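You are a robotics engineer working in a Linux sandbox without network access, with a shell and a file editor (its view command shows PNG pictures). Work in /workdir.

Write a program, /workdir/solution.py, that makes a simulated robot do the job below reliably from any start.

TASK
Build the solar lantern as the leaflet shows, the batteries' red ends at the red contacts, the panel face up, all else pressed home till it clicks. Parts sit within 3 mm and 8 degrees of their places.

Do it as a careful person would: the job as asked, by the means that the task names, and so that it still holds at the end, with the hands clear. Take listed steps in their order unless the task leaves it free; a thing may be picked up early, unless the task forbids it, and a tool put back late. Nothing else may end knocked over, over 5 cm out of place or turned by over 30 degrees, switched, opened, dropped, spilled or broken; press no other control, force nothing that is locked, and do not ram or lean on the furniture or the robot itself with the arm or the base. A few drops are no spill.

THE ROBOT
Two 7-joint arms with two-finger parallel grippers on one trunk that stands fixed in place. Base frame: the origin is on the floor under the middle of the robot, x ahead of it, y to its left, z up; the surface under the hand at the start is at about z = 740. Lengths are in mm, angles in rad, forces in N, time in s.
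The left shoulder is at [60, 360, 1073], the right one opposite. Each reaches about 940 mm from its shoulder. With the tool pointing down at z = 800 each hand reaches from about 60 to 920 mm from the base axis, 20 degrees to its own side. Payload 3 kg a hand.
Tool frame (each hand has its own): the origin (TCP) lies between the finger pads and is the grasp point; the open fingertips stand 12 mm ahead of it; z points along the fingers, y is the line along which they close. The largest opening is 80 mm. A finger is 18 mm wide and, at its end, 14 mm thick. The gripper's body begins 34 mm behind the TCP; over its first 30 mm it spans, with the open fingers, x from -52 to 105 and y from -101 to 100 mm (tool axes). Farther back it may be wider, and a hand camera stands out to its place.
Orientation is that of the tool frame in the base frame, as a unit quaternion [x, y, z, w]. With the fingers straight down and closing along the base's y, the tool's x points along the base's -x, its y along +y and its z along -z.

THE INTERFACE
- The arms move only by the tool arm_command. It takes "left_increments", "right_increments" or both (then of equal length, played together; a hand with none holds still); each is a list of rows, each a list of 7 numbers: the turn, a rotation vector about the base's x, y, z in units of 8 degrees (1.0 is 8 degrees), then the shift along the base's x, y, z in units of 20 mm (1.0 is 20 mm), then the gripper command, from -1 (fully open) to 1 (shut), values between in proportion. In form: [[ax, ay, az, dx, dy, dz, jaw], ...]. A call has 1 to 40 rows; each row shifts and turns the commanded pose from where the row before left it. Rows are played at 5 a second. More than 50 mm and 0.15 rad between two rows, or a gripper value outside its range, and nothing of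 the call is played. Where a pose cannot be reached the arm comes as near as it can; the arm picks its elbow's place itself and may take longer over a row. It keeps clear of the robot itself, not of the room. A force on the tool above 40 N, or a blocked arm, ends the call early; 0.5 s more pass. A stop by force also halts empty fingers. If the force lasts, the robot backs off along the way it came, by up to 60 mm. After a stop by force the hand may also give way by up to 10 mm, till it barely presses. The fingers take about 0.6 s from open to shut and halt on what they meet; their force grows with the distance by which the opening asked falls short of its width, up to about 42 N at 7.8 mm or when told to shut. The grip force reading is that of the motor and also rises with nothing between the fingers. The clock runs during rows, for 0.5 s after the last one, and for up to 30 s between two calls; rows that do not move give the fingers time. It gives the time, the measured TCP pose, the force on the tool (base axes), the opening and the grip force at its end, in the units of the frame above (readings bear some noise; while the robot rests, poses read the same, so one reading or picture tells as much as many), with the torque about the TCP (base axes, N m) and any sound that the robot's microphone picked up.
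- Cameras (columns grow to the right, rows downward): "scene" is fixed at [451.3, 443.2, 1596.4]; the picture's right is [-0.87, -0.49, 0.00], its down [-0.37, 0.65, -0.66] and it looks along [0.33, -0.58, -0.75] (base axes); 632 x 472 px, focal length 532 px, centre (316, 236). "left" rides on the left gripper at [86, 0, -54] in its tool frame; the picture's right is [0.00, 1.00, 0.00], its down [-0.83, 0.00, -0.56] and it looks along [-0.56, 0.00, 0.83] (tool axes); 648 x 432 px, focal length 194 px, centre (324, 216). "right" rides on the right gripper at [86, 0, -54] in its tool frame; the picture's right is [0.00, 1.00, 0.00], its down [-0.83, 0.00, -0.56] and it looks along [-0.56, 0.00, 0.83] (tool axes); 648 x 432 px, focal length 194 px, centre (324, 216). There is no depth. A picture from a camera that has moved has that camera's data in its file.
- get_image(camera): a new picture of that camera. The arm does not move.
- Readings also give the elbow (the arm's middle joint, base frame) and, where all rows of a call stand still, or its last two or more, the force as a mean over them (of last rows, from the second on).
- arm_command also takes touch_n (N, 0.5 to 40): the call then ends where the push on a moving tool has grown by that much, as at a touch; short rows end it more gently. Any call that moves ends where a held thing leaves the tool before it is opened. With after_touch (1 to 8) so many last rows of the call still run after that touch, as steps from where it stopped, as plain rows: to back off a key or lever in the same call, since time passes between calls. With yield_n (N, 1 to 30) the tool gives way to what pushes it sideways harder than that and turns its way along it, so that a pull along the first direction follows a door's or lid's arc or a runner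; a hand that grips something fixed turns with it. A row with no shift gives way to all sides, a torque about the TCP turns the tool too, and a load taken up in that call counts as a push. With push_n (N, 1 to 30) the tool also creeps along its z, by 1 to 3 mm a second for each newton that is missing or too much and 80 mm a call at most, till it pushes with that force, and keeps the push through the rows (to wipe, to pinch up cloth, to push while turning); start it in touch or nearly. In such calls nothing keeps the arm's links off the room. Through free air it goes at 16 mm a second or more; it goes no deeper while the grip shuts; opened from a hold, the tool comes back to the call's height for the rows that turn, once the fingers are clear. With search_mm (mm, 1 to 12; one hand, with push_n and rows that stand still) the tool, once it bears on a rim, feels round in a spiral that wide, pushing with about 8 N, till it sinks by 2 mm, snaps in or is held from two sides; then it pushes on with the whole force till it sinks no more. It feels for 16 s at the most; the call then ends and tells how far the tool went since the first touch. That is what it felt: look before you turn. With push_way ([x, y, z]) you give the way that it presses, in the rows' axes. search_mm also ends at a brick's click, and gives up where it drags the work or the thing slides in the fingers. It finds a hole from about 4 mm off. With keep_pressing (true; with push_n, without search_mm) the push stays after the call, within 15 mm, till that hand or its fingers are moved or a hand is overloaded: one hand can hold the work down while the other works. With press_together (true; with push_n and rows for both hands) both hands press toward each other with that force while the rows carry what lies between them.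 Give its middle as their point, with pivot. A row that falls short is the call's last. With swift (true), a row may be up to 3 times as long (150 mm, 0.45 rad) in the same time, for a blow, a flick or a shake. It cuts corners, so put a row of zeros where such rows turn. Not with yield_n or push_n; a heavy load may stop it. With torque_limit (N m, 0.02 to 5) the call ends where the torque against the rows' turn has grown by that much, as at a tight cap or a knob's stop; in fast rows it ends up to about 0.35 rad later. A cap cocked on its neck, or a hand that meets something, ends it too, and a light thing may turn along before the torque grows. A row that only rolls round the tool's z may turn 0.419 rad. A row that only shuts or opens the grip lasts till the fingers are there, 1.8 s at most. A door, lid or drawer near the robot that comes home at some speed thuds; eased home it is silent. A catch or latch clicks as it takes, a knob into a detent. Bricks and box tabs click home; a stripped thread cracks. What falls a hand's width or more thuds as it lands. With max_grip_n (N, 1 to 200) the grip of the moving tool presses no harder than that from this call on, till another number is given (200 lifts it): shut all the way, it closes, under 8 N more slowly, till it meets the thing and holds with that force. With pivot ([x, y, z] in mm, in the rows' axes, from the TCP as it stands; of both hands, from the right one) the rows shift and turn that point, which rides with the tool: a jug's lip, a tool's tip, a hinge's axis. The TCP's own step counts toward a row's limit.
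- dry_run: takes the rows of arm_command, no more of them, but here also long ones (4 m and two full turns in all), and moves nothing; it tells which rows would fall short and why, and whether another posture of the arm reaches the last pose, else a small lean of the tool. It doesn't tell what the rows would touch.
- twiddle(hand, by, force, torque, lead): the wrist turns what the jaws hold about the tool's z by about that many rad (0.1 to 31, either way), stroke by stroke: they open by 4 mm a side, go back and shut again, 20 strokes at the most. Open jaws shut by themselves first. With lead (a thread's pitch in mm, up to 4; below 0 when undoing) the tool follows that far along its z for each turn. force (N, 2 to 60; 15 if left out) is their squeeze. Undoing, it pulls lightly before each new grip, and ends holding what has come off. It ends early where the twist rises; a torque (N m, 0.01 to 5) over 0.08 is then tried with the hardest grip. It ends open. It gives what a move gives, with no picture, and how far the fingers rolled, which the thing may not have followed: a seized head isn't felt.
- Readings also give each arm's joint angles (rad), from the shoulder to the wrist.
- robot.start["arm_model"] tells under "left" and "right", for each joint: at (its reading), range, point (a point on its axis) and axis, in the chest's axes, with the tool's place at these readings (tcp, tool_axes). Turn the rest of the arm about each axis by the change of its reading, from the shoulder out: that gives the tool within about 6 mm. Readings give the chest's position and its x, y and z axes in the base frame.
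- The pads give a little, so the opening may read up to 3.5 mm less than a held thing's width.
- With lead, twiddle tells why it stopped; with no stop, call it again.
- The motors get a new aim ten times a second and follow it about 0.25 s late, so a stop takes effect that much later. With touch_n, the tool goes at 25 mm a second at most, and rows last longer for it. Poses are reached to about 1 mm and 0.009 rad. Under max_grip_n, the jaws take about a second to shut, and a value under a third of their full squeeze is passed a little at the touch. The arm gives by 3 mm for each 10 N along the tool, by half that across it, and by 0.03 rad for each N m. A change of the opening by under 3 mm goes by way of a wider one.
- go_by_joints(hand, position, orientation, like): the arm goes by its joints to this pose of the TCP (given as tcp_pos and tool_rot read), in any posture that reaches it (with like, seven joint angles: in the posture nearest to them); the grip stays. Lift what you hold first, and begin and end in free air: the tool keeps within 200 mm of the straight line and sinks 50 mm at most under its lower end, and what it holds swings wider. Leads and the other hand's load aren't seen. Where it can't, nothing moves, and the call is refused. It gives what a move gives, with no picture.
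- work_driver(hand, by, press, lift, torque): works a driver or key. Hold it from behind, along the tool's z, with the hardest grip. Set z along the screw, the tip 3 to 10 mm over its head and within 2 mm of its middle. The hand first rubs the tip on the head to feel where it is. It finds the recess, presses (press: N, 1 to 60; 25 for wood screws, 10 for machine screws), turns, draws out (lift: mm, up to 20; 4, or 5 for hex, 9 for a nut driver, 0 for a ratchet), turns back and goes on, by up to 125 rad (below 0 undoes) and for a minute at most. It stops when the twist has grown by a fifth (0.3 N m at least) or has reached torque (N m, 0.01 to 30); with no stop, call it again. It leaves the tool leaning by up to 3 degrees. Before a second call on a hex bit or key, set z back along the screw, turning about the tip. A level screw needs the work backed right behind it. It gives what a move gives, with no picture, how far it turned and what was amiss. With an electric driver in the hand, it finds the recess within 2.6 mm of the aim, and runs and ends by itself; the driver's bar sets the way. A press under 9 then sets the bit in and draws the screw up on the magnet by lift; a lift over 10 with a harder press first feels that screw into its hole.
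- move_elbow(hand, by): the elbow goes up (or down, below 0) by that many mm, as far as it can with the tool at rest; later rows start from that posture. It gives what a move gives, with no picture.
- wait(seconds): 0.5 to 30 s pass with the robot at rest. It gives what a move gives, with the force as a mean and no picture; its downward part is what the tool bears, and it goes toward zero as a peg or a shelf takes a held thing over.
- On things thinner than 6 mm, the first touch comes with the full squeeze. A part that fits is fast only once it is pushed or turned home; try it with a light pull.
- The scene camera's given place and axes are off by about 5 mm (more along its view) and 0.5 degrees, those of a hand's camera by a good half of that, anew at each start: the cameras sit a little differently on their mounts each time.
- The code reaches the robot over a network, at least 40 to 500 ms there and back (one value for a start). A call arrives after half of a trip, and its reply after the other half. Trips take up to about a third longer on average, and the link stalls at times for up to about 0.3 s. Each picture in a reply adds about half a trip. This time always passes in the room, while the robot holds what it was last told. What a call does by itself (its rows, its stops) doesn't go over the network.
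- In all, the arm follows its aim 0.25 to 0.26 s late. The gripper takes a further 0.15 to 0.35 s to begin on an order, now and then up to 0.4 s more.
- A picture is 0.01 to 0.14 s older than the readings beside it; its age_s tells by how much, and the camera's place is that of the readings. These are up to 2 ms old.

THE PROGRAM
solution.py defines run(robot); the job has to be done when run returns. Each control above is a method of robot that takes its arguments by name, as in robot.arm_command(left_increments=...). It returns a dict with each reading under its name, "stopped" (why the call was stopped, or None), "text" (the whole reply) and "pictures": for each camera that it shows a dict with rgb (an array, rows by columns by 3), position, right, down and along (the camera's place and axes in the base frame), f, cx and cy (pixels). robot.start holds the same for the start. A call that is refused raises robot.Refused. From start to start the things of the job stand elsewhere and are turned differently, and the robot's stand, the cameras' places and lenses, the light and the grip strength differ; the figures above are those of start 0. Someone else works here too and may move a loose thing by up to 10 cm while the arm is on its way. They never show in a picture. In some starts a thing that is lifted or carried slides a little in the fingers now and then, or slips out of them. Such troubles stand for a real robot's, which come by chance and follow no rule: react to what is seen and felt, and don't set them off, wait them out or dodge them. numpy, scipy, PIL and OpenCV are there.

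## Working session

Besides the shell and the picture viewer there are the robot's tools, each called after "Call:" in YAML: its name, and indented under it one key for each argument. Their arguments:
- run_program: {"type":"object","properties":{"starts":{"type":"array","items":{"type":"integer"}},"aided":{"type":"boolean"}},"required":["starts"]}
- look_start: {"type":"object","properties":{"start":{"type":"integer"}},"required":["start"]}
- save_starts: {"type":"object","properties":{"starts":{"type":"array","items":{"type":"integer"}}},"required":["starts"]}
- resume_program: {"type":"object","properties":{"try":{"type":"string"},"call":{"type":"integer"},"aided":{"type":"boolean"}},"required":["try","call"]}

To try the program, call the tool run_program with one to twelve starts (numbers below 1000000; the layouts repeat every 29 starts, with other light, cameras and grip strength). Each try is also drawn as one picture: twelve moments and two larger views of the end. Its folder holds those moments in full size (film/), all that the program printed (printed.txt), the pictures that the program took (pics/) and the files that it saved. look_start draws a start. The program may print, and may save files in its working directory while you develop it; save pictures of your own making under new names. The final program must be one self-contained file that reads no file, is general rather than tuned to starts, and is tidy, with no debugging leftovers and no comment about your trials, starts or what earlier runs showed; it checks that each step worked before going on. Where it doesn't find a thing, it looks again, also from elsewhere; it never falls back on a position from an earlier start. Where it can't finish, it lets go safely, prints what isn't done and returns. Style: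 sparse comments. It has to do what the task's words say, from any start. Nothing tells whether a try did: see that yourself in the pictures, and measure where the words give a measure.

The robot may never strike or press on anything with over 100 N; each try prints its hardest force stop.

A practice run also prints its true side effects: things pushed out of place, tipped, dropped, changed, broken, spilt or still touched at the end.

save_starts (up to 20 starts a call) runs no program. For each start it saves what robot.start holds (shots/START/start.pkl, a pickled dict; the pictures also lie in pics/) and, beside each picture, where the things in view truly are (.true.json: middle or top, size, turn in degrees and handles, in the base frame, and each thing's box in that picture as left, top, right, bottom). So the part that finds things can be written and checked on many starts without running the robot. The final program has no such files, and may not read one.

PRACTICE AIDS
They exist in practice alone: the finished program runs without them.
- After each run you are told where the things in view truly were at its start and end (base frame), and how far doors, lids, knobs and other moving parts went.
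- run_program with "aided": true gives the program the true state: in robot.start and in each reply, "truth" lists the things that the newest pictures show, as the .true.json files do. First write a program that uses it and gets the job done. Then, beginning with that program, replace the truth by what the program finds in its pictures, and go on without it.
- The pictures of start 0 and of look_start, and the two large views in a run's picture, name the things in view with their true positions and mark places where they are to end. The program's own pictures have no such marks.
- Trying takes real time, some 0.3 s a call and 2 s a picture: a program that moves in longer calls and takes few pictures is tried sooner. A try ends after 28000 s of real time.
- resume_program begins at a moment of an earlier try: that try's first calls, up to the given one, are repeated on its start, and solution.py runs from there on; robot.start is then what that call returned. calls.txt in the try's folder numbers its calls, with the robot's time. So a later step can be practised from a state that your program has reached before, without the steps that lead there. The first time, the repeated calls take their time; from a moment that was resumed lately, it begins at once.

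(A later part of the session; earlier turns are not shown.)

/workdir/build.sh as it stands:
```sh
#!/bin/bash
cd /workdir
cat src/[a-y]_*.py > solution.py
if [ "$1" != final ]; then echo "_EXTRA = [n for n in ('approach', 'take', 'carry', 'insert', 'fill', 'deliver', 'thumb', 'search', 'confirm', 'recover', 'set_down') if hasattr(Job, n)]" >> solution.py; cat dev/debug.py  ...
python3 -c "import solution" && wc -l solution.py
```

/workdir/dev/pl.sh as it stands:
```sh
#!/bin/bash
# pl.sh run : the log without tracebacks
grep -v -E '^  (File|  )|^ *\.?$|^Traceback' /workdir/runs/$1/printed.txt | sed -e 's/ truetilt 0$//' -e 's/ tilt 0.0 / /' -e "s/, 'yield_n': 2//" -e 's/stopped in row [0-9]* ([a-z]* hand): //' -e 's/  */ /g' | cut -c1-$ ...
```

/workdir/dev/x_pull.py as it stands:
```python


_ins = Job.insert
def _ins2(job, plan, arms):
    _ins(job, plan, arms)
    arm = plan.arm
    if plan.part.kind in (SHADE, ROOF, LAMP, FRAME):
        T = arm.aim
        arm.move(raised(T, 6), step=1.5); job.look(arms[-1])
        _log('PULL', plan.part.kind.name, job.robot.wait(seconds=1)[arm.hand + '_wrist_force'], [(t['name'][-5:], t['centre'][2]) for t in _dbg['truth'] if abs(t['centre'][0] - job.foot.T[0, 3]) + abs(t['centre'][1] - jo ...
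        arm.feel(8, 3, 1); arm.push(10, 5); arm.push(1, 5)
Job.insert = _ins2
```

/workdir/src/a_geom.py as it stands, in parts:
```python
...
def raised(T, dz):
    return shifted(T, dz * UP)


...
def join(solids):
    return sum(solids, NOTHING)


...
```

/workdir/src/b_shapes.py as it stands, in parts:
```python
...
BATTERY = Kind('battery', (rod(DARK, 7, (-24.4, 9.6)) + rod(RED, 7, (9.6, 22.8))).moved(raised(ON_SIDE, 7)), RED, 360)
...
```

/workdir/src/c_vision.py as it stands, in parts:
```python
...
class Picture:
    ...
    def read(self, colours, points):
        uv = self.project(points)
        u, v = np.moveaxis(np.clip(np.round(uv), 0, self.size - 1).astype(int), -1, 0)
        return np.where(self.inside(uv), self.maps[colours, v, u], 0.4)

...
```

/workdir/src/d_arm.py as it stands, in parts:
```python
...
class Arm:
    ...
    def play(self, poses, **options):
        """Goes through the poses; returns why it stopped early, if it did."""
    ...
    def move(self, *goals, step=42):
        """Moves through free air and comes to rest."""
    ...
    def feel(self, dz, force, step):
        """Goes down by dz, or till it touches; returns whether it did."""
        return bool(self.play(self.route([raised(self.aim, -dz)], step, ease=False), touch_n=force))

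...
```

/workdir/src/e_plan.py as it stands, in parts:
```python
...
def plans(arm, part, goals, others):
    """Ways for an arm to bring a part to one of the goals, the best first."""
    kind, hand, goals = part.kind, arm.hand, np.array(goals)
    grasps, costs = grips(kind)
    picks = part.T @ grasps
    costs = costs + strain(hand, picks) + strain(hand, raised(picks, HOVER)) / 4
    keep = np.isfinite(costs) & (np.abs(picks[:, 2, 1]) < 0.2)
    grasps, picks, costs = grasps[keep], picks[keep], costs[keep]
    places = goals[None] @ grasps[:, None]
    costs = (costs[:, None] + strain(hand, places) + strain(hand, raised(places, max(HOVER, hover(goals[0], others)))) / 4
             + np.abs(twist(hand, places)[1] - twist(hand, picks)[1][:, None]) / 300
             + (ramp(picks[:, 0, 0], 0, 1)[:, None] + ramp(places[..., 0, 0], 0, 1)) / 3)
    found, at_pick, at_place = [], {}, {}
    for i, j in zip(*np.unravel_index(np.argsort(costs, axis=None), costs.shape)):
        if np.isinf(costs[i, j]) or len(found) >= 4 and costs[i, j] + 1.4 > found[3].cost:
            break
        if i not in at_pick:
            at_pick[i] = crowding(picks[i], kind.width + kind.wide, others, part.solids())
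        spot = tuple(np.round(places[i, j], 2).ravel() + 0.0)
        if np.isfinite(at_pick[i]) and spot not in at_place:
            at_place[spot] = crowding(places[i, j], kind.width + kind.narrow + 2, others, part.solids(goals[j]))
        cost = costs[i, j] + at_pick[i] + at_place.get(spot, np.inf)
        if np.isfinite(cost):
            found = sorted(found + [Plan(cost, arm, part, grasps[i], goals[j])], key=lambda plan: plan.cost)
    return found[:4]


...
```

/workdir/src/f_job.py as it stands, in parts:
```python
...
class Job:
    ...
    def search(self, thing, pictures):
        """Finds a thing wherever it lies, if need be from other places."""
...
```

```bash
cd /workdir; grep -v -E '^ *\.?$' runs/013_start2/printed.txt | tail -9 | cut -c1-200; for s in 1 2 4 6 7 8 9 10; do dev/pl.sh 013_start$s | grep -E "held|push_n': 12" | tail -2 | cut -d']' -f2- | cut -c1-170; done
```

```text
    job.fill(kind, seat)
    ~~~~~~~~^^^^^^^^^^^^
  File "solution.py", line 1273, in g
    try: r = f(*a, **k)
             ~^^^^^^^^^
  File "solution.py", line 1240, in fill
    raise Trouble(f'the {kind.name} is not in place')
<run_path>.Trouble: the battery is not in place
[112|248] END pictures 19 calls 51
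 held 0.92 w 13.2 slid [-0.4 -0.5 -0.2] [ 0. 0.4 -0.2] battery at [ 809.1 -121.6 790.3] yaw -100.9 tilt 0.6 ERR [ 0.1 -0.6 0.3] yaw 0.1 truetilt 13
 #67 r {'push_n': 12} at [808.8, -121.0, 774.5] F [-1.1, 0.1, 11.7] w 13.2 snap 
 held 0.92 w 12.8 slid [ 0.7 -0.8 -0.8] [0.1 0.7 0.1] battery at [ 722. -107.5 788.9] yaw -87.9 tilt 0.2 ERR [ 1. -0.5 -0.1] yaw 0.1 truetilt 4
 #46 r {'push_n': 12} at [721.6, -105.0, 775.1] F [-1.9, -0.9, 10.4] w 12.8 snap 
 held 0.96 w 12.9 slid [-0. -0.4 -0.9] [-0. -0.1 -0.1] battery at [765.5 -47.7 789.1] yaw -92.6 tilt 0.2 ERR [0.5 0.3 0.1] yaw 0.4 truetilt 6
 #48 r {'push_n': 12} at [767.9, -47.7, 773.2] F [-2.0, -1.6, 12.8] w 12.9 snap 
 held 0.84 w 12.7 slid [-0. -0. -0.2] [-0. 0.2 -0.3] battery at [803. -71.4 791.3] yaw -91.5 tilt 0.3 ERR [-0. -0.4 0.3] yaw 0.5
 #44 r {'push_n': 12} at [802.8, -71.9, 775.0] F [-0.3, -0.5, 10.1] w 12.7 snap 
 held 0.85 w 12.9 slid [ 1.3 -0.3 -0.4] [ 0.2 1.4 -0.4] battery at [ 787.8 -116.3 789.6] yaw -91.8 tilt 0.2 ERR [-0.2 -0.3 0.6] yaw 0.2 truetilt 3
 #45 r {'push_n': 12} at [788.2, -113.9, 776.5] F [2.2, 0.1, 10.4] w 12.9 snap 
 held 0.91 w 12.9 slid [ 0.8 0.1 -1. ] [-0.2 0. -0.1] battery at [ 734.5 -121.6 790.3] yaw -93.6 tilt 0.3 ERR [-0.5 -0.6 0.3] yaw 0.4 truetilt 6
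 #44 r {'push_n': 12} at [734.6, -120.4, 774.2] F [-3.0, -1.7, 12.8] w 12.9 snap 
 held 0.94 w 13.2 slid [ 0.6 -0.3 -1.2] [ 0.2 0.8 -0.1] battery at [718.8 -78.6 790.1] yaw -105.8 tilt 0.4 ERR [-0.2 -0.6 0.1] yaw 0.2 truetilt 7
 #45 r {'push_n': 12} at [720.0, -76.4, 773.6] F [1.8, -0.7, 9.0] w 13.2 snap 
 held 0.88 w 13.0 slid [ 0.5 -0. 0.1] [ 0. -0.3 -0. ] battery at [754. -70.7 788.6] yaw -94.4 tilt 0.2 ERR [ 0. -0.7 0.6] yaw -0.4 truetilt 6
 #47 r {'push_n': 12} at [754.4, -69.0, 774.9] F [0.6, -1.0, 9.5] w 13.0 snap 
```

```bash
cd /workdir; dev/pl.sh 013_start2 | tail -8
```

```text
no way to bring the battery to its place; trying again
[112|239] TROUBLE in choose no way to bring the battery to its place
no way to bring the battery to its place; trying again
[112|248] TROUBLE in choose no way to bring the battery to its place
no way to bring the battery to its place; trying again
[112|248] TROUBLE in fill the battery is not in place
<run_path>.Trouble: the battery is not in place
[112|248] END pictures 19 calls 51
```

```bash
cd /workdir; python3 - <<'E'
p='src/e_plan.py'; s=open(p).read()
s=s.replace("kind.width + kind.narrow + 2, others","kind.width + (2 if kind is BATTERY else kind.narrow + 2), others")
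open(p,'w').write(s)
E
cat /tmp/t2.py; ./build.sh dev/x_pull.py
```

```text
exec(open('/workdir/dev/lib.py').read())
Z={FOOT:740,PANEL:755,BATTERY:746,LAMP:740,SHADE:740,POST:745,ROOF:740,FRAME:740,HOLDER:740,REST:740}
class A: pass
def lean(T): return f"{tilt(T):.0f}"
for n in map(int,sys.argv[1:]):
    room=[]
    for t in things(n):
        k=NAMES.get(t['name'])
        if not k: continue
        if k is LEAFLET: room.append(Thing(k,pose(t['centre'][:2]+[740],(0,0,t['yaw']))@pose((0,-96,0))))
        else: room.append(Thing(k,pose(t['centre'][:2]+[Z[k]],(0,0,t['yaw']))))
    foot=[t for t in room if t.kind is FOOT][0]; done=[]; line=''; t0=time.time()
    for kind,seat in STEPS:
        opts=[]
        for part in room:
            if part.kind is kind and part not in done:
                for h in HANDS:
                    arm=A(); arm.hand=h
                    opts+=plans(arm,part,alike(kind,foot.T@seat),join(t.solids() for t in room if t is not part))
        if not opts:
            line+=f' | {kind.name[:4]} NONE'; part=[p for p in room if p.kind is kind and p not in done]
            if part: part[0].put(foot.T@seat); done.append(part[0])
            continue
        p=min(opts,key=lambda p:p.cost)
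        line+=f" | {kind.name[:2]} {p.arm.hand[0]} {p.cost:.0f} {lean(p.part.T@p.grasp)}"
        p.part.put(p.goal); done.append(p.part)
    print(n,line,f'{time.time()-t0:.0f}s',flush=True)
1338 solution.py
```

```bash
cd /workdir; export OMP_NUM_THREADS=1; python3 /tmp/t2.py 2 4 7 8 9 10
```

```text
2  | ba r 5 5 | ba l 5 5 | la l 4 10 | sh l 4 10 | po r 2 0 | po r 2 0 | po r 2 0 | po r 3 5 | ro r 3 0 | so r 2 0 | pa r 2 0 1s
4  | ba r 4 0 | ba r 3 0 | la l 19 40 | sh l 17 35 | po r 3 5 | po r 3 5 | po r 6 10 | po r 3 5 | ro r 3 0 | so r 2 0 | pa r 2 0 1s
7  | ba r 12 15 | ba r 16 25 | la l 10 20 | sh l 11 25 | po r 3 5 | po r 3 0 | po r 5 10 | po r 3 0 | ro r 3 0 | so r 3 10 | pa r 2 0 1s
8  | ba r 5 5 | ba l 7 10 | la l 5 15 | sh l 5 10 | po r 3 5 | po r 3 5 | po r 4 10 | po r 6 15 | ro r 2 0 | so r 2 0 | pa r 2 0 1s
9  | ba r 6 10 | ba l 4 0 | la r 8 20 | sh l 2 5 | po r 2 0 | po r 2 0 | po r 3 5 | po r 3 5 | ro r 2 0 | so r 2 0 | pa r 2 0 1s
10  | ba r 6 5 | ba l 6 5 | la l 8 20 | sh l 4 10 | po r 2 0 | po r 2 0 | po r 4 5 | po r 2 0 | ro r 2 0 | so l 5 10 | pa r 2 0 1s
```

Call:
run_program:
  starts: [1,2,4,6,7,9]
  aided: true

```text
start 1: the program ran to its end; ended at 913 s after 566 calls; force stops 0; side effects: none; picture: runs/014_start1/film.png
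truly, at the start (base frame, mm): lantern foot middle [794.0, -117.0, 756.0], turned -101.0 degrees; lantern solar panel middle [688.0, 58.0, 756.0], turned -84.0 degrees; red-ended battery middle [677.0, 162.0, 753.0], turned 6.0 degrees; red-ended battery middle [682.0, 117.0, 753.0], turned 6.0 degrees; lamp unit middle [859.0, 42.0, 774.0], turned -83.0 degrees; opal shade middle [824.0, 155.0, 776.0], turned -124.0 degrees; corner post middle [815.0, -256.0, 804.0], turned -61.0 degrees; corner post middle [834.0, -291.0, 804.0], turned -61.0 degrees; corner post middle [853.0, -326.0, 804.0], turned -61.0 degrees; corner post middle [873.0, -362.0, 804.0], turned -61.0 degrees; lantern roof middle [609.0, -261.0, 754.0], turned -79.0 degrees; panel frame middle [702.0, -420.0, 748.0], turned -69.0 degrees; parts rest middle [684.0, 102.0, 747.0], turned -84.0 degrees; post holder middle [844.0, -309.0, 752.0], turned -61.0 degrees
truly, at the end (base frame, mm): lantern foot middle [794.0, -119.0, 756.0], turned -102.0 degrees; lantern solar panel middle [783.0, -118.0, 874.0], turned -103.0 degrees; lamp unit middle [794.0, -119.0, 790.0], turned -102.0 degrees; opal shade middle [794.0, -119.0, 818.0], turned 167.0 degrees; corner post middle [826.0, -169.0, 803.0], turned -58.0 degrees; corner post middle [744.0, -151.0, 803.0], turned -42.0 degrees; corner post middle [844.0, -87.0, 803.0], turned -43.0 degrees; corner post middle [762.0, -69.0, 803.0], turned -87.0 degrees; lantern roof middle [794.0, -119.0, 861.0], turned -103.0 degrees; panel frame middle [702.0, -420.0, 748.0], turned -69.0 degrees; post holder middle [843.0, -310.0, 752.0], turned -61.0 degrees; leaflet middle [1052.0, -105.0, 873.0], turned -99.0 degrees; parts rest middle [684.0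, 102.0, 747.0], turned -84.0 degrees
                                                                                                                                                                                                                                                                                                                                                                                                                                                                                                                                                                                                                                                                                                                                                                                                                                                                                                                                                                                                                                                                                                                                                                                                                                                                                                                                                                                                                                                                                                                                                                                                                                                                                                                                                                                                                                                                                                                                                                                                                                                                                                                                                                                                                                                                                                                                                                                                                                                          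                                                                                                                                        .

start 2: the program ran to its end; ended at 1507 s after 535 calls; force stops 0; side effects: sl panel is still touched; picture: runs/014_start2/film.png
truly, at the start (base frame, mm): lantern foot middle [707.0, -108.0, 756.0], turned -88.0 degrees; lantern solar panel middle [680.0, 71.0, 756.0], turned -80.0 degrees; red-ended battery middle [662.0, 173.0, 753.0], turned 10.0 degrees; red-ended battery middle [670.0, 129.0, 753.0], turned 10.0 degrees; lamp unit middle [788.0, 29.0, 774.0], turned -92.0 degrees; opal shade middle [803.0, 216.0, 776.0], turned -101.0 degrees; corner post middle [801.0, -242.0, 804.0], turned -74.0 degrees; corner post middle [812.0, -280.0, 804.0], turned -74.0 degrees; corner post middle [823.0, -319.0, 804.0], turned -74.0 degrees; corner post middle [834.0, -357.0, 804.0], turned -74.0 degrees; lantern roof middle [630.0, -264.0, 754.0], turned -66.0 degrees; panel frame middle [683.0, -420.0, 748.0], turned -80.0 degrees; parts rest middle [672.0, 114.0, 747.0], turned -80.0 degrees; post holder middle [818.0, -300.0, 752.0], turned -74.0 degrees
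truly, at the end (base frame, mm): lantern foot middle [706.0, -107.0, 756.0], turned -88.0 degrees; lantern solar panel middle [678.0, -381.0, 969.0], turned -110.0 degrees; lamp unit middle [706.0, -107.0, 790.0], turned -88.0 degrees; opal shade middle [696.0, -113.0, 827.0], turned -65.0 degrees; corner post middle [750.0, -148.0, 803.0], turned -73.0 degrees; corner post middle [666.0, -151.0, 803.0], turned -57.0 degrees; corner post middle [746.0, -64.0, 803.0], turned -58.0 degrees; corner post middle [662.0, -67.0, 803.0], turned -58.0 degrees; lantern roof middle [695.0, -113.0, 870.0], turned -66.0 degrees; panel frame middle [683.0, -420.0, 748.0], turned -80.0 degrees; post holder middle [818.0, -300.0, 752.0], turned -74.0 degrees
                                                                                                                                                                                                                                                                                                                                                                                                                                                                                                                                                                                                                                                                                                                                                                                                                                                                                                                                                                                                                                                                                                                                                                                                                                                                                                                                                                                                                                                                                                                                                                                                                                                                                                            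                                                                                                                                                                                                                                                                                                                                                                                                                                                                                                                                                                                                                                                                                                                                                                                                                                                                                      .

start 4: the program ran to its end; ended at 743 s after 390 calls; force stops 0; side effects: none; picture: runs/014_start4/film.png
truly, at the start (base frame, mm): lantern foot middle [753.0, -47.0, 756.0], turned -93.0 degrees; lantern solar panel middle [628.0, -35.0, 756.0], turned -89.0 degrees; red-ended battery middle [626.0, 69.0, 753.0], turned 1.0 degrees; red-ended battery middle [626.0, 24.0, 753.0], turned 1.0 degrees; lamp unit middle [893.0, 60.0, 774.0], turned -58.0 degrees; opal shade middle [900.0, 178.0, 776.0], turned -57.0 degrees; corner post middle [830.0, -261.0, 804.0], turned -88.0 degrees; corner post middle [832.0, -301.0, 804.0], turned -88.0 degrees; corner post middle [833.0, -341.0, 804.0], turned -88.0 degrees; corner post middle [834.0, -381.0, 804.0], turned -88.0 degrees; lantern roof middle [698.0, -250.0, 754.0], turned -87.0 degrees; panel frame middle [748.0, -419.0, 748.0], turned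 -120.0 degrees; parts rest middle [627.0, 9.0, 747.0], turned -89.0 degrees
truly, at the end (base frame, mm): lantern foot middle [751.0, -48.0, 756.0], turned -93.0 degrees; lantern solar panel middle [750.0, -48.0, 872.0], turned -93.0 degrees; lamp unit middle [751.0, -48.0, 790.0], turned -93.0 degrees; opal shade middle [750.0, -48.0, 818.0], turned -93.0 degrees; corner post middle [791.0, -92.0, 803.0], turned -63.0 degrees; corner post middle [711.0, -3.0, 803.0], turned -78.0 degrees; corner post middle [795.0, -8.0, 803.0], turned -93.0 degrees; corner post middle [707.0, -87.0, 803.0], turned -63.0 degrees; lantern roof middle [750.0, -48.0, 861.0], turned -93.0 degrees; panel frame middle [750.0, -48.0, 869.0], turned -93.0 degrees
                                                                                                                                                                                                                                                                                                                                                                                                                                                                                                                                                                                                                                                                                                                                                                                                                                                                                                                                                                                                                                                                                                                                                                                                                                                                                                                                                                                                                                                                                                                                                                                                                                                                                                           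                                                                                                                                                                                                                                                                                                                                                                                                                                                                                                                                                                                                                                                                                                                                                                                                                                                                                       .

start 6: the program ran to its end; ended at 402 s after 250 calls; force stops 0; side effects: none; picture: runs/014_start6/film.png
truly, at the start (base frame, mm): lantern foot middle [787.0, -71.0, 756.0], turned -91.0 degrees; lantern solar panel middle [623.0, 55.0, 756.0], turned -102.0 degrees; red-ended battery middle [645.0, 156.0, 753.0], turned -12.0 degrees; red-ended battery middle [635.0, 112.0, 753.0], turned -12.0 degrees; lamp unit middle [750.0, 73.0, 774.0], turned -83.0 degrees; opal shade middle [798.0, 176.0, 776.0], turned -96.0 degrees; corner post middle [848.0, -291.0, 804.0], turned -105.0 degrees; corner post middle [838.0, -329.0, 804.0], turned -105.0 degrees; corner post middle [828.0, -368.0, 804.0], turned -105.0 degrees; corner post middle [818.0, -407.0, 804.0], turned -105.0 degrees; lantern roof middle [645.0, -140.0, 754.0], turned -80.0 degrees; panel frame middle [737.0, -386.0, 748.0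], turned -103.0 degrees; parts rest middle [632.0, 98.0, 747.0], turned -102.0 degrees; leaflet middle [1006.0, 24.0, 873.0], turned -106.0 degrees
truly, at the end (base frame, mm): lantern foot middle [787.0, -70.0, 756.0], turned -91.0 degrees; lantern solar panel middle [623.0, 55.0, 756.0], turned -102.0 degrees; lamp unit middle [787.0, -69.0, 790.0], turned -91.0 degrees; opal shade middle [787.0, -69.0, 818.0], turned -90.0 degrees; corner post middle [830.0, -29.0, 803.0], turned -91.0 degrees; corner post middle [844.0, -113.0, 744.0], turned -13.0 degrees; corner post middle [744.0, -111.0, 803.0], turned -91.0 degrees; corner post middle [828.0, -113.0, 803.0], turned -121.0 degrees; lantern roof middle [645.0, -140.0, 754.0], turned -80.0 degrees; panel frame middle [737.0, -386.0, 748.0], turned -103.0 degrees; leaflet middle [1006.0, 24.0, 873.0], turned -106.0 degrees; parts rest middle [632.0, 98.0, 747.0], turned -102.0 degrees; post holder middle [833.0, -349.0, 752.0], turned -105.0 degrees
                                                                                                                                                                                                                                                                                                                                                                                                                                                                                                                                                                                                                                                                                                                                                                                                                                                                                                                                                                                                                                                                                                                                                                                                                                                                                                                                                                                                                            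                                                                                                                                                                                                                                                                                                                                                                                                                                                                                                                                                                                                                                                                                                                                                                                                                                                                                                                                                                                                                                                                                                                                                                      .

start 7: the program ran to its end; ended at 857 s after 585 calls; force stops 0; side effects: sl panel is still touched; picture: runs/014_start7/film.png
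truly, at the start (base frame, mm): lantern foot middle [773.0, -116.0, 756.0], turned -92.0 degrees; lantern solar panel middle [690.0, 116.0, 756.0], turned -85.0 degrees; red-ended battery middle [681.0, 220.0, 753.0], turned 5.0 degrees; red-ended battery middle [685.0, 175.0, 753.0], turned 5.0 degrees; lamp unit middle [810.0, 71.0, 774.0], turned -115.0 degrees; opal shade middle [810.0, 172.0, 776.0], turned -119.0 degrees; corner post middle [830.0, -288.0, 804.0], turned -91.0 degrees; corner post middle [829.0, -328.0, 804.0], turned -91.0 degrees; corner post middle [828.0, -367.0, 804.0], turned -91.0 degrees; corner post middle [827.0, -407.0, 804.0], turned -91.0 degrees; lantern roof middle [723.0, -261.0, 754.0], turned -79.0 degrees; panel frame middle [578.0, -386.0, 748.0], turned -89.0 degrees; parts rest middle [686.0, 160.0, 747.0], turned -85.0 degrees; post holder middle [828.0, -347.0, 752.0], turned -91.0 degrees
truly, at the end (base frame, mm): lantern foot middle [775.0, -115.0, 756.0], turned -91.0 degrees; lantern solar panel middle [777.0, -115.0, 916.0], turned -91.0 degrees; lamp unit middle [775.0, -115.0, 790.0], turned 179.0 degrees; opal shade middle [775.0, -115.0, 818.0], turned -92.0 degrees; corner post middle [816.0, -158.0, 803.0], turned -76.0 degrees; corner post middle [818.0, -74.0, 803.0], turned -62.0 degrees; corner post middle [732.0, -156.0, 803.0], turned -77.0 degrees; corner post middle [734.0, -72.0, 803.0], turned -62.0 degrees; lantern roof middle [775.0, -115.0, 861.0], turned -91.0 degrees; panel frame middle [578.0, -386.0, 748.0], turned -89.0 degrees; parts rest middle [686.0, 160.0, 747.0], turned -85.0 degrees; leaflet middle [1028.0, -200.0, 873.0], turned -72.0 degrees; post holder middle [828.0, -347.0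, 752.0], turned -91.0 degrees
                                                                                                                                                                                                                                                                                                                                                                                                                                                                                                                                                                                                                                                                                                                                                                                                                                                                                                                                                                                                                                                                                                                                                                                                                                                                                                                                                                                                                                                                                                                                                                                                                                                                                                                                                                                                                                                                                                                                                                                                                                                                                                                                                                                                                                                                                                                                                                                                                                                                 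                                                                                                                                 .

start 9: the program ran to its end; ended at 661 s after 362 calls; force stops 0; side effects: none; picture: runs/014_start9/film.png
truly, at the start (base frame, mm): lantern foot middle [705.0, -74.0, 756.0], turned -106.0 degrees; lantern solar panel middle [647.0, 105.0, 756.0], turned -76.0 degrees; red-ended battery middle [621.0, 206.0, 753.0], turned 14.0 degrees; red-ended battery middle [633.0, 162.0, 753.0], turned 14.0 degrees; lamp unit middle [844.0, -30.0, 774.0], turned -109.0 degrees; opal shade middle [754.0, 193.0, 776.0], turned -105.0 degrees; corner post middle [803.0, -299.0, 804.0], turned -71.0 degrees; corner post middle [816.0, -337.0, 804.0], turned -71.0 degrees; corner post middle [829.0, -375.0, 804.0], turned -71.0 degrees; corner post middle [842.0, -413.0, 804.0], turned -71.0 degrees; lantern roof middle [673.0, -259.0, 754.0], turned -98.0 degrees; panel frame middle [715.0, -397.0, 748.0], turned -89.0 degrees; parts rest middle [636.0, 148.0, 747.0], turned -76.0 degrees
truly, at the end (base frame, mm): lantern foot middle [705.0, -75.0, 756.0], turned -106.0 degrees; lantern solar panel middle [705.0, -75.0, 872.0], turned -107.0 degrees; lamp unit middle [705.0, -75.0, 790.0], turned -106.0 degrees; opal shade middle [705.0, -76.0, 818.0], turned -106.0 degrees; corner post middle [734.0, -128.0, 803.0], turned -61.0 degrees; corner post middle [653.0, -104.0, 803.0], turned -46.0 degrees; corner post middle [757.0, -47.0, 803.0], turned -31.0 degrees; corner post middle [677.0, -23.0, 803.0], turned -77.0 degrees; lantern roof middle [705.0, -76.0, 861.0], turned -106.0 degrees; panel frame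 middle [705.0, -76.0, 869.0], turned -106.0 degrees; parts rest middle [636.0, 148.0, 747.0], turned -76.0 degrees
                                                                                                                                                                                                                                                                                                                                                                                                                                                                                                                                                                                                                                                                                                                                                                                                                                                                                                                                                                                                                                                                                                                                                                                                                                                                                                                                                                                                                                                                                                                                                                                                                                                                                                                                                                                                                                                                                                                                                                                                                                                                                                                                                                                                                                                                                                                                                                            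                                                                                                                                                                                                                      .
```

```bash
cd /workdir; cat > dev/sm.py <<'E'
import sys,re,glob
import numpy as np
def nums(s): return [float(x) for x in re.findall(r'-?\d+\.?\d*',s)]
for d in sorted(glob.glob(f'/workdir/runs/{sys.argv[1]}*')):
    out=[]; cur=''
    for l in open(d+'/printed.txt'):
        l=re.sub(r' +',' ',l.rstrip())
        if 'PLAN' in l:
            m=re.search(r'\[(\d+)\|.*PLAN (\w+ ?\w*?) (left|right) last=(\w+) cost (\S+) lean (\d+).*call (\d+)',l)
            out.append(f"\n  #{m[7]} {m[2][:5]} {m[3][0]}{'' if m[4]=='True' else ' RELAY'} {m[6]}°" if len(sys.argv)>2 else f" |{m[2][:2]}{m[3][0]}{'' if m[4]=='True' else 'R'}")
        elif ' held ' in l:
            sl=nums(re.search(r'slid (.*?)\] [a-z]',l)[1]); e=re.search(r'ERR \[(.*?)\]',l)
            if max(abs(sl[0]),abs(sl[2]))>3.5 or abs(sl[4])>4: 
                t=f" slid({sl[0]:.0f},{sl[2]:.0f},{sl[4]:.0f}°)"
                if t not in out[-2:]: out.append(t)
            if e and np.abs(nums(e[1])).max()>1.7: out.append(' E('+','.join(f'{x:.0f}' for x in nums(e[1]))+')')
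        elif 'watch []' in l: out.append(' NOWATCH')
        elif "'touch_n': 3}" in l: out.append(' t'+('*' if 'snap' in l else ''))
        elif 'push_n' in l and ('snap' in l or 'pop' in l): out.append(''.join({'snap':'*','pop':'p'}[w] for w in re.findall('snap|pop',l)))
        elif 'thud' in l or 'left the' in l or 'slip' in l and '#' in l: out.append(' {'+l[l.index('#'):][:4]+l[l.index(' w ')+2:][:60]+'}')
        elif 'CONFIRM' in l:
            m=re.search(r'CONFIRM (\w+) clicked (\w+) sure (\S+) misfit (\S+)',l)
            if m[1]=='False' or float(m[4])>2.2: out.append(f" C({m[1][0]},{m[3]},{m[4]})")
        elif 'TROUBLE' in l: out.append(' !'+l[l.index('TROUBLE')+11:][:45]+'!')
        elif 'hunt' in l:
            m=re.search(r'hunt (\S+) (\w+)',l); out.append(f' h({m[2][:3]} {m[1]})')
        elif 'Error' in l or l.startswith('Not done') or 'Refused' in l: out.append(' '+l[:150])
        elif 'END' in l: out.append(' END '+l.split(']')[0][1:])
    print(d.split('/')[-1],''.join(out)[:1300])
E
python3 dev/sm.py 014; grep -h PULL runs/014_start{4,9}/printed.txt | cut -d']' -f2- | cut -c1-200
```

```text
014_start1  |balR |bar t* |bar t* |lal t* t |shlR |shr t*p t |por t* C(F,0.74,3.2) |por t* |por t* |por t* |ror t*p* t |sor t t t t !insert the solar panel does not go in! t t t E(-1,0,2) t !insert the solar panel does not go in! t t t t !insert the solar panel does not go in! t t t t !insert the solar panel does not go in! t t t t !insert the solar panel does not go in! t t t t !insert the solar panel does not go in! E(-3,0,1) slid(-11,12,-2°) E(13,-1,-7) t C(F,0.50,6.2) !deliver the solar panel is not in its seat! |sor |sor !take the grip on the solar panel is 50.5 mm w! !fill the solar panel is not in place! END 913|1069
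014_start2  |bar t* |bal t* |lal t* t |shl t*p t |por t* |por t* |por t* |por t* |ror t*p* t |sor t C(F,0.64,3.1) !deliver the solar panel is not in its seat! |sor h(foo 0.38) h(foo 0.43) h(foo 0.52) h(foo 0.40) h(foo 0.36) h(foo 0.40) h(foo 0.54) !measure cannot see the solar panel in the fin! h(foo 0.46) h(foo 0.49) h(foo 0.57) h(foo 0.38) h(foo 0.45) h(foo 0.49) h(foo 0.65) h(foo 0.47) h(foo 0.47) h(foo 0.59) h(foo 0.44) h(foo 0.40) h(foo 0.39) h(foo 0.65) !carry things do not stay put! h(foo 0.47) h(foo 0.48) h(foo 0.57) h(foo 0.46) h(foo 0.42) h(foo 0.52) h(foo 0.47) h(foo 0.47) h(foo 0.57) h(foo 0.49) h(foo 0.49) h(foo 0.43) h(foo 0.64) !carry things do not stay put! h(foo 0.47) h(foo 0.47) h(foo 0.52) h(foo 0.44) h(foo 0.48) h(foo 0.57) h(foo 0.46) h(foo 0.43) h(foo 0.54) h(foo 0.50) !carry things do not stay put! h(foo 0.49) h(foo 0.48) h(foo 0.59) h(foo 0.48) h(foo 0.46) h(foo 0.55) h(foo 0.39) h(foo 0.35) h(foo 0.38) h(foo 0.68) h(foo 0.46) h(foo 0.42) h(foo 0.36) h(foo 0.63) !carry things do not stay put! h(foo 0.47) h(foo 0.35) h(foo 0.39) h(foo 0.62) h(foo 0.48) h(foo 0.45) h(foo 0.54) h(foo 0.46) h(foo 0.47) h(foo 0.58) h(foo 0.48) h(foo 0.49) h(foo 0.43) h(foo 0.63) !carry things do not stay put! h(foo 0.42) h(foo 0.37) h(foo 0.39) h(foo 0.63) h(foo 0.48) h(foo 0.46) h(foo 0.
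014_start4  |bar t* |bar t* |lal h(pos 0.00) t* t |shl t*p t |por t* |por t* |por t* |por t* |ror t*p* tp* |sor t t t t |par t*p* t END 743|866
 PULL lamp unit [-0.7, -0.1, -5.0] [(' foot', 762.0), ('ttery', 772.0), ('ttery', 772.0), (' unit', 795.0)]
 PULL shade [-0.2, 0.4, -0.8] [(' foot', 756.0), ('ttery', 767.0), ('ttery', 767.0), (' unit', 795.0), ('shade', 823.0)]
 PULL roof [2.1, -0.3, -1.9] [(' foot', 756.0), ('ttery', 767.0), ('ttery', 767.0), (' unit', 790.0), ('shade', 822.0), (' post', 803.0), (' post', 803.0), (' post', 803.0), (' post', 803.0), (' roof'
 PULL panel frame [0.7, -0.7, -1.7] [(' foot', 756.0), ('panel', 877.0), ('ttery', 767.0), ('ttery', 767.0), (' unit', 790.0), ('shade', 823.0), (' post', 803.0), (' post', 803.0), (' post', 803.0), (
 PULL lamp unit [0.2, 0.2, -5.5] [(' foot', 761.0), ('ttery', 772.0), ('ttery', 772.0), (' unit', 795.0)]
 PULL shade [0.7, -1.1, -1.2] [(' foot', 756.0), ('ttery', 767.0), ('ttery', 767.0), (' unit', 795.0), ('shade', 823.0)]
 PULL roof [0.8, -0.1, -0.7] [(' foot', 756.0), ('ttery', 767.0), ('ttery', 767.0), (' unit', 790.0), ('shade', 824.0), (' post', 803.0), (' post', 803.0), (' post', 803.0), (' post', 803.0), (' roof'
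 PULL panel frame [1.1, 0.9, -1.7] [(' foot', 756.0), ('panel', 876.0), ('ttery', 767.0), ('ttery', 767.0), (' unit', 790.0), ('shade', 822.0), (' post', 803.0), (' post', 803.0), (' post', 803.0), ('Traceback (most recent call last):
  File "/workdir/dev/sm.py", line 12, in <module>
    sl=nums(re.search(r'slid (.*?)\] [a-z]',l)[1]); e=re.search(r'ERR \[(.*?)\]',l)
            ~~~~~~~~~~~~~~~~~~~~~~~~~~~~~~~~~~^^^
TypeError: 'NoneType' object is not subscriptable
```

```bash
cd /workdir; dev/pl.sh 014_start9 | grep -E "#" | sed -n '9,24p' | cut -d']' -f2- | cut -c1-120; sed -n '140,146p' runs/014_start9/calls.txt | cut -c1-220
```

```text
 #86 r {'touch_n': 4} at [843.2, -28.3, 799.2] F [0.4, 0.3, -0.3] w 38.6 
 #100 r {'touch_n': 3} at [706.1, -74.7, 813.3] F [-0.5, -0.1, 1.3] w 16.8 touch;
 #101 r {'push_n': 15} at [705.6, -75.2, 811.9] F [0.1, -0.3, 14.8] w 16.8 snap 
 #102 r {'push_n': 1} at [705.5, -75.2, 811.9] F [0.4, -0.4, 0.6] w 16.8 
 #106 r {'touch_n': 3} at [705.5, -75.2, 812.0] F [-0.8, -0.2, -0.3] w 16.8 touch; 
 #107 r {'push_n': 10} at [705.5, -75.2, 812.0] F [0.9, -0.5, 9.3] w 16.8 
 #108 r {'push_n': 1} at [705.5, -75.2, 812.1] F [0.1, -0.1, 0.5] w 16.8 
 #120 l {'touch_n': 4} at [754.6, 192.5, 800.2] F [1.2, -0.1, 0.2] w 70.1 
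 #134 l {'touch_n': 3} at [706.7, -75.9, 845.3] F [-0.8, 0.4, 0.6] w 53.6 touch; t
 #135 l {'push_n': 15} at [707.0, -75.9, 839.3] F [0.5, 0.5, 12.1] w 53.6 snap, pop 
 #136 l {'push_n': 1} at [706.2, -75.5, 839.3] F [1.9, -3.2, 2.2] w 53.6 
 #140 l {'touch_n': 3} at [706.4, -75.4, 840.7] F [-0.3, -0.1, 1.3] w 53.6 touch; t
 #141 l {'push_n': 10} at [706.5, -75.3, 839.3] F [-1.4, 0.9, 10.0] w 53.6 
 #142 l {'push_n': 1} at [706.4, -75.1, 839.3] F [-0.5, 0.4, 0.5] w 53.6 
 #154 r {'touch_n': 4} at [803.5, -299.3, 851.1] F [0.2, -0.1, -0.3] w 21.9 
 #169 r {'touch_n': 3} at [734.2, -126.2, 859.8] F [0.7, -0.1, 0.6] w 7.4 touch; 
140 262.4 s arm_command
141 264.2 s arm_command
142 265.9 s arm_command
143 267.2 s arm_command
144 269.4 s arm_command
145 269.6 s get_image
146 270.0 s get_image
```

```bash
cd /workdir; cat > dev/x_pop.py <<'E'


def run(robot):
    st = dict(robot.start); arm = Arm(robot, 'left', st); arm.opening = 0
    def say(tag): print(tag, 'z', st['left_tcp_pos'][2], 'F', st['left_wrist_force'], 'T', st['left_wrist_torque'], st.get('heard') or '', flush=True)
    def push(F, n=5, **o): arm.play([arm.aim] * n, push_n=F, push_way=[0, 0, -1], **o); say(f'push {F} {o}')
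    def pull():
        push(1); arm.move(raised(arm.aim, 4), step=1); say('lifted')
        print('PULL', [(t['name'][-5:], t['centre'][2]) for t in robot.get_image(camera='right')['truth'] if t['name'][-4:] in ('foot', 'unit', 'hade')])
        arm.feel(8, 1.5, 0.5); say('back')
    arm.feel(20, 1.5, 0.8); say('touch')
    seen = 0
    for F in (2, 4, 6, 8, 10, 12, 14, 17, 20, 25, 30):
        push(F, 8)
        if st.get('heard'):
            print(st['text'][:900] if not seen else ''); seen += 1
            pull()
    pull()
    print(' ' * 100)
E
./build.sh dev/x_pop.py
```

```text
1345 solution.py
```

Call:
resume_program:
  try: "014_start9"
  call: 133
  aided: true

```text
start 9: the program ran to its end; ended at 351 s after 57 calls; force stops 0; side effects: sl shade is still touched; picture: runs/015_start9/film.png
truly, at the start (base frame, mm): lantern foot middle [705.0, -74.0, 756.0], turned -106.0 degrees; lantern solar panel middle [647.0, 105.0, 756.0], turned -76.0 degrees; red-ended battery middle [621.0, 206.0, 753.0], turned 14.0 degrees; red-ended battery middle [633.0, 162.0, 753.0], turned 14.0 degrees; lamp unit middle [844.0, -30.0, 774.0], turned -109.0 degrees; opal shade middle [754.0, 193.0, 776.0], turned -105.0 degrees; corner post middle [803.0, -299.0, 804.0], turned -71.0 degrees; corner post middle [816.0, -337.0, 804.0], turned -71.0 degrees; corner post middle [829.0, -375.0, 804.0], turned -71.0 degrees; corner post middle [842.0, -413.0, 804.0], turned -71.0 degrees; lantern roof middle [673.0, -259.0, 754.0], turned -98.0 degrees; panel frame middle [715.0, -397.0, 748.0], turned -89.0 degrees; parts rest middle [636.0, 148.0, 747.0], turned -76.0 degrees
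truly, at the end (base frame, mm): lantern foot middle [704.0, -77.0, 756.0], turned -106.0 degrees; lantern solar panel middle [647.0, 105.0, 756.0], turned -76.0 degrees; red-ended battery middle [690.0, -72.0, 767.0], turned -106.0 degrees; red-ended battery middle [719.0, -81.0, 767.0], turned -106.0 degrees; lamp unit middle [705.0, -76.0, 791.0], turned -106.0 degrees; opal shade middle [705.0, -77.0, 819.0], turned -106.0 degrees; corner post middle [803.0, -299.0, 804.0], turned -71.0 degrees; corner post middle [816.0, -337.0, 804.0], turned -71.0 degrees; corner post middle [829.0, -375.0, 804.0], turned -71.0 degrees; corner post middle [842.0, -413.0, 804.0], turned -71.0 degrees; lantern roof middle [673.0, -259.0, 754.0], turned -98.0 degrees; panel frame middle [715.0, -397.0, 748.0], turned -89.0 degrees; post holder middle [822.0, -356.0, 752.0], turned -71.0 degrees; parts rest middle [636.0, 148.0, 747.0], turned -76.0 degrees; leaflet middle [1058.0, 28.0, 873.0], turned -75.0 degrees
9.3 F [-0.4, 2.5, 10.1] T [0.11, 0.17, 0.01] snap

push 1 {} z 839.4 F [1.1, -1.3, 1.1] T [0.02, 0.01, 0.01] snap
lifted z 841.5 F [0.0, -0.2, -5.2] T [-0.01, 0.03, 0.02] snap
PULL [(' foot', 758.0), (' unit', 792.0), ('shade', 820.0)]
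back z 839.3 F [0.4, 0.0, -0.1] T [-0.02, 0.01, 0.03] snap
push 12 {} z 839.2 F [-3.2, 0.8, 11.9] T [0.13, 0.18, 0.03] snap

push 1 {} z 839.3 F [1.7, -3.3, -0.1] T [-0.03, -0.01, -0.02] snap
lifted z 840.6 F [0.9, 0.5, -5.5] T [0.01, -0.02, -0.04] snap
PULL [(' foot', 758.0), (' unit', 791.0), ('shade', 819.0)]
back z 839.3 F [-0.7, 0.4, -1.7] T [0.0, -0.01, -0.03] snap
push 14 {} z 839.1 F [-5.2, 3.8, 13.0] T [0.13, 0.19, 0.04] pop

push 1 {} z 839.2 F [-0.1, -0.2, 0.2] T [-0.02, -0.07, 0.04] pop
lifted z 843.3 F [0.7, 0.3, -0.9] T [-0.03, -0.02, -0.03] pop
PULL [(' foot', 756.0), (' unit', 794.0), ('shade', 822.0)]
back z 840.5 F [-0.7, -0.4, -0.5] T [-0.03, -0.01, 0.02] pop
push 17 {} z 839.3 F [-6.5, 4.8, 15.6] T [0.17, 0.17, 0.07] pop

push 1 {} z 839.4 F [0.4, 0.6, 1.3] T [-0.02, -0.08, 0.02] pop
lifted z 843.7 F [0.0, 0.1, -1.2] T [0.01, 0.0, -0.02] pop
PULL [(' foot', 756.0), (' unit', 794.0), ('shade', 823.0)]
back z 840.5 F [0.2, 1.1, 0.5] T [0.03, 0.03, -0.03] pop
push 20 {} z 838.9 F [-7.7, 5.0, 20.3] T [0.16, 0.2, 0.08] pop

push 1 {} z 839.0 F [-0.7, 0.1, -0.1] T [0.0, -0.02, 0.0] pop
lifted z 842.6 F [0.2, -0.6, -0.6] T [0.01, -0.02, 0.02] pop
PULL [(' foot', 756.0), (' unit', 793.0), ('shade', 822.0)]
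back z 840.5 F [0.4, -0.3, -0.1] T [0.01, 0.0, -0.01] pop
push 25 {} z 839.3 F [-8.7, 7.7, 25.0] T [0.16, 0.14, -0.01] pop

push 1 {} z 839.5 F [1.0, -0.5, 0.4] T [0.02, -0.05, 0.01] pop
lifted z 843.5 F [-0.1, 0.0, -0.8] T [-0.02, -0.02, -0.05] pop
PULL [(' foot', 756.0), (' unit', 794.0), ('shade', 822.0)]
back z 840.4 F [-0.3, 0.8, -0.5] T [-0.02, -0.03, -0.03] pop
push 30 {} z 838.9 F [-9.5, 7.7, 30.9] T [0.18, 0.05, 0.04] pop

push 1 {} z 839.1 F [0.8, -2.3, 2.9] T [-0.1, -0.26, -0.01] pop
lifted z 842.1 F [-0.5, -0.1, -0.3] T [0.03, -0.04, -0.01] pop
PULL [(' foot', 756.0), (' unit', 793.0), ('shade', 821.0)]
back z 840.0 F [-0.6, 0.2, -0.2] T [-0.02, -0.04, -0.02] pop
push 1 {} z 840.0 F [0.6, -0.1, 1.6] T [0.01, -0.03, -0.04] pop
lifted z 844.1 F [0.6, 0.8, -0.7] T [0.02, -0.04, 0.03] pop
PULL [(' foot', 756.0), (' unit', 795.0), ('shade', 823.0)]
back z 840.4 F [-0.3, 0.1, 0.7] T [0.0, 0.01, -0.04] pop
```

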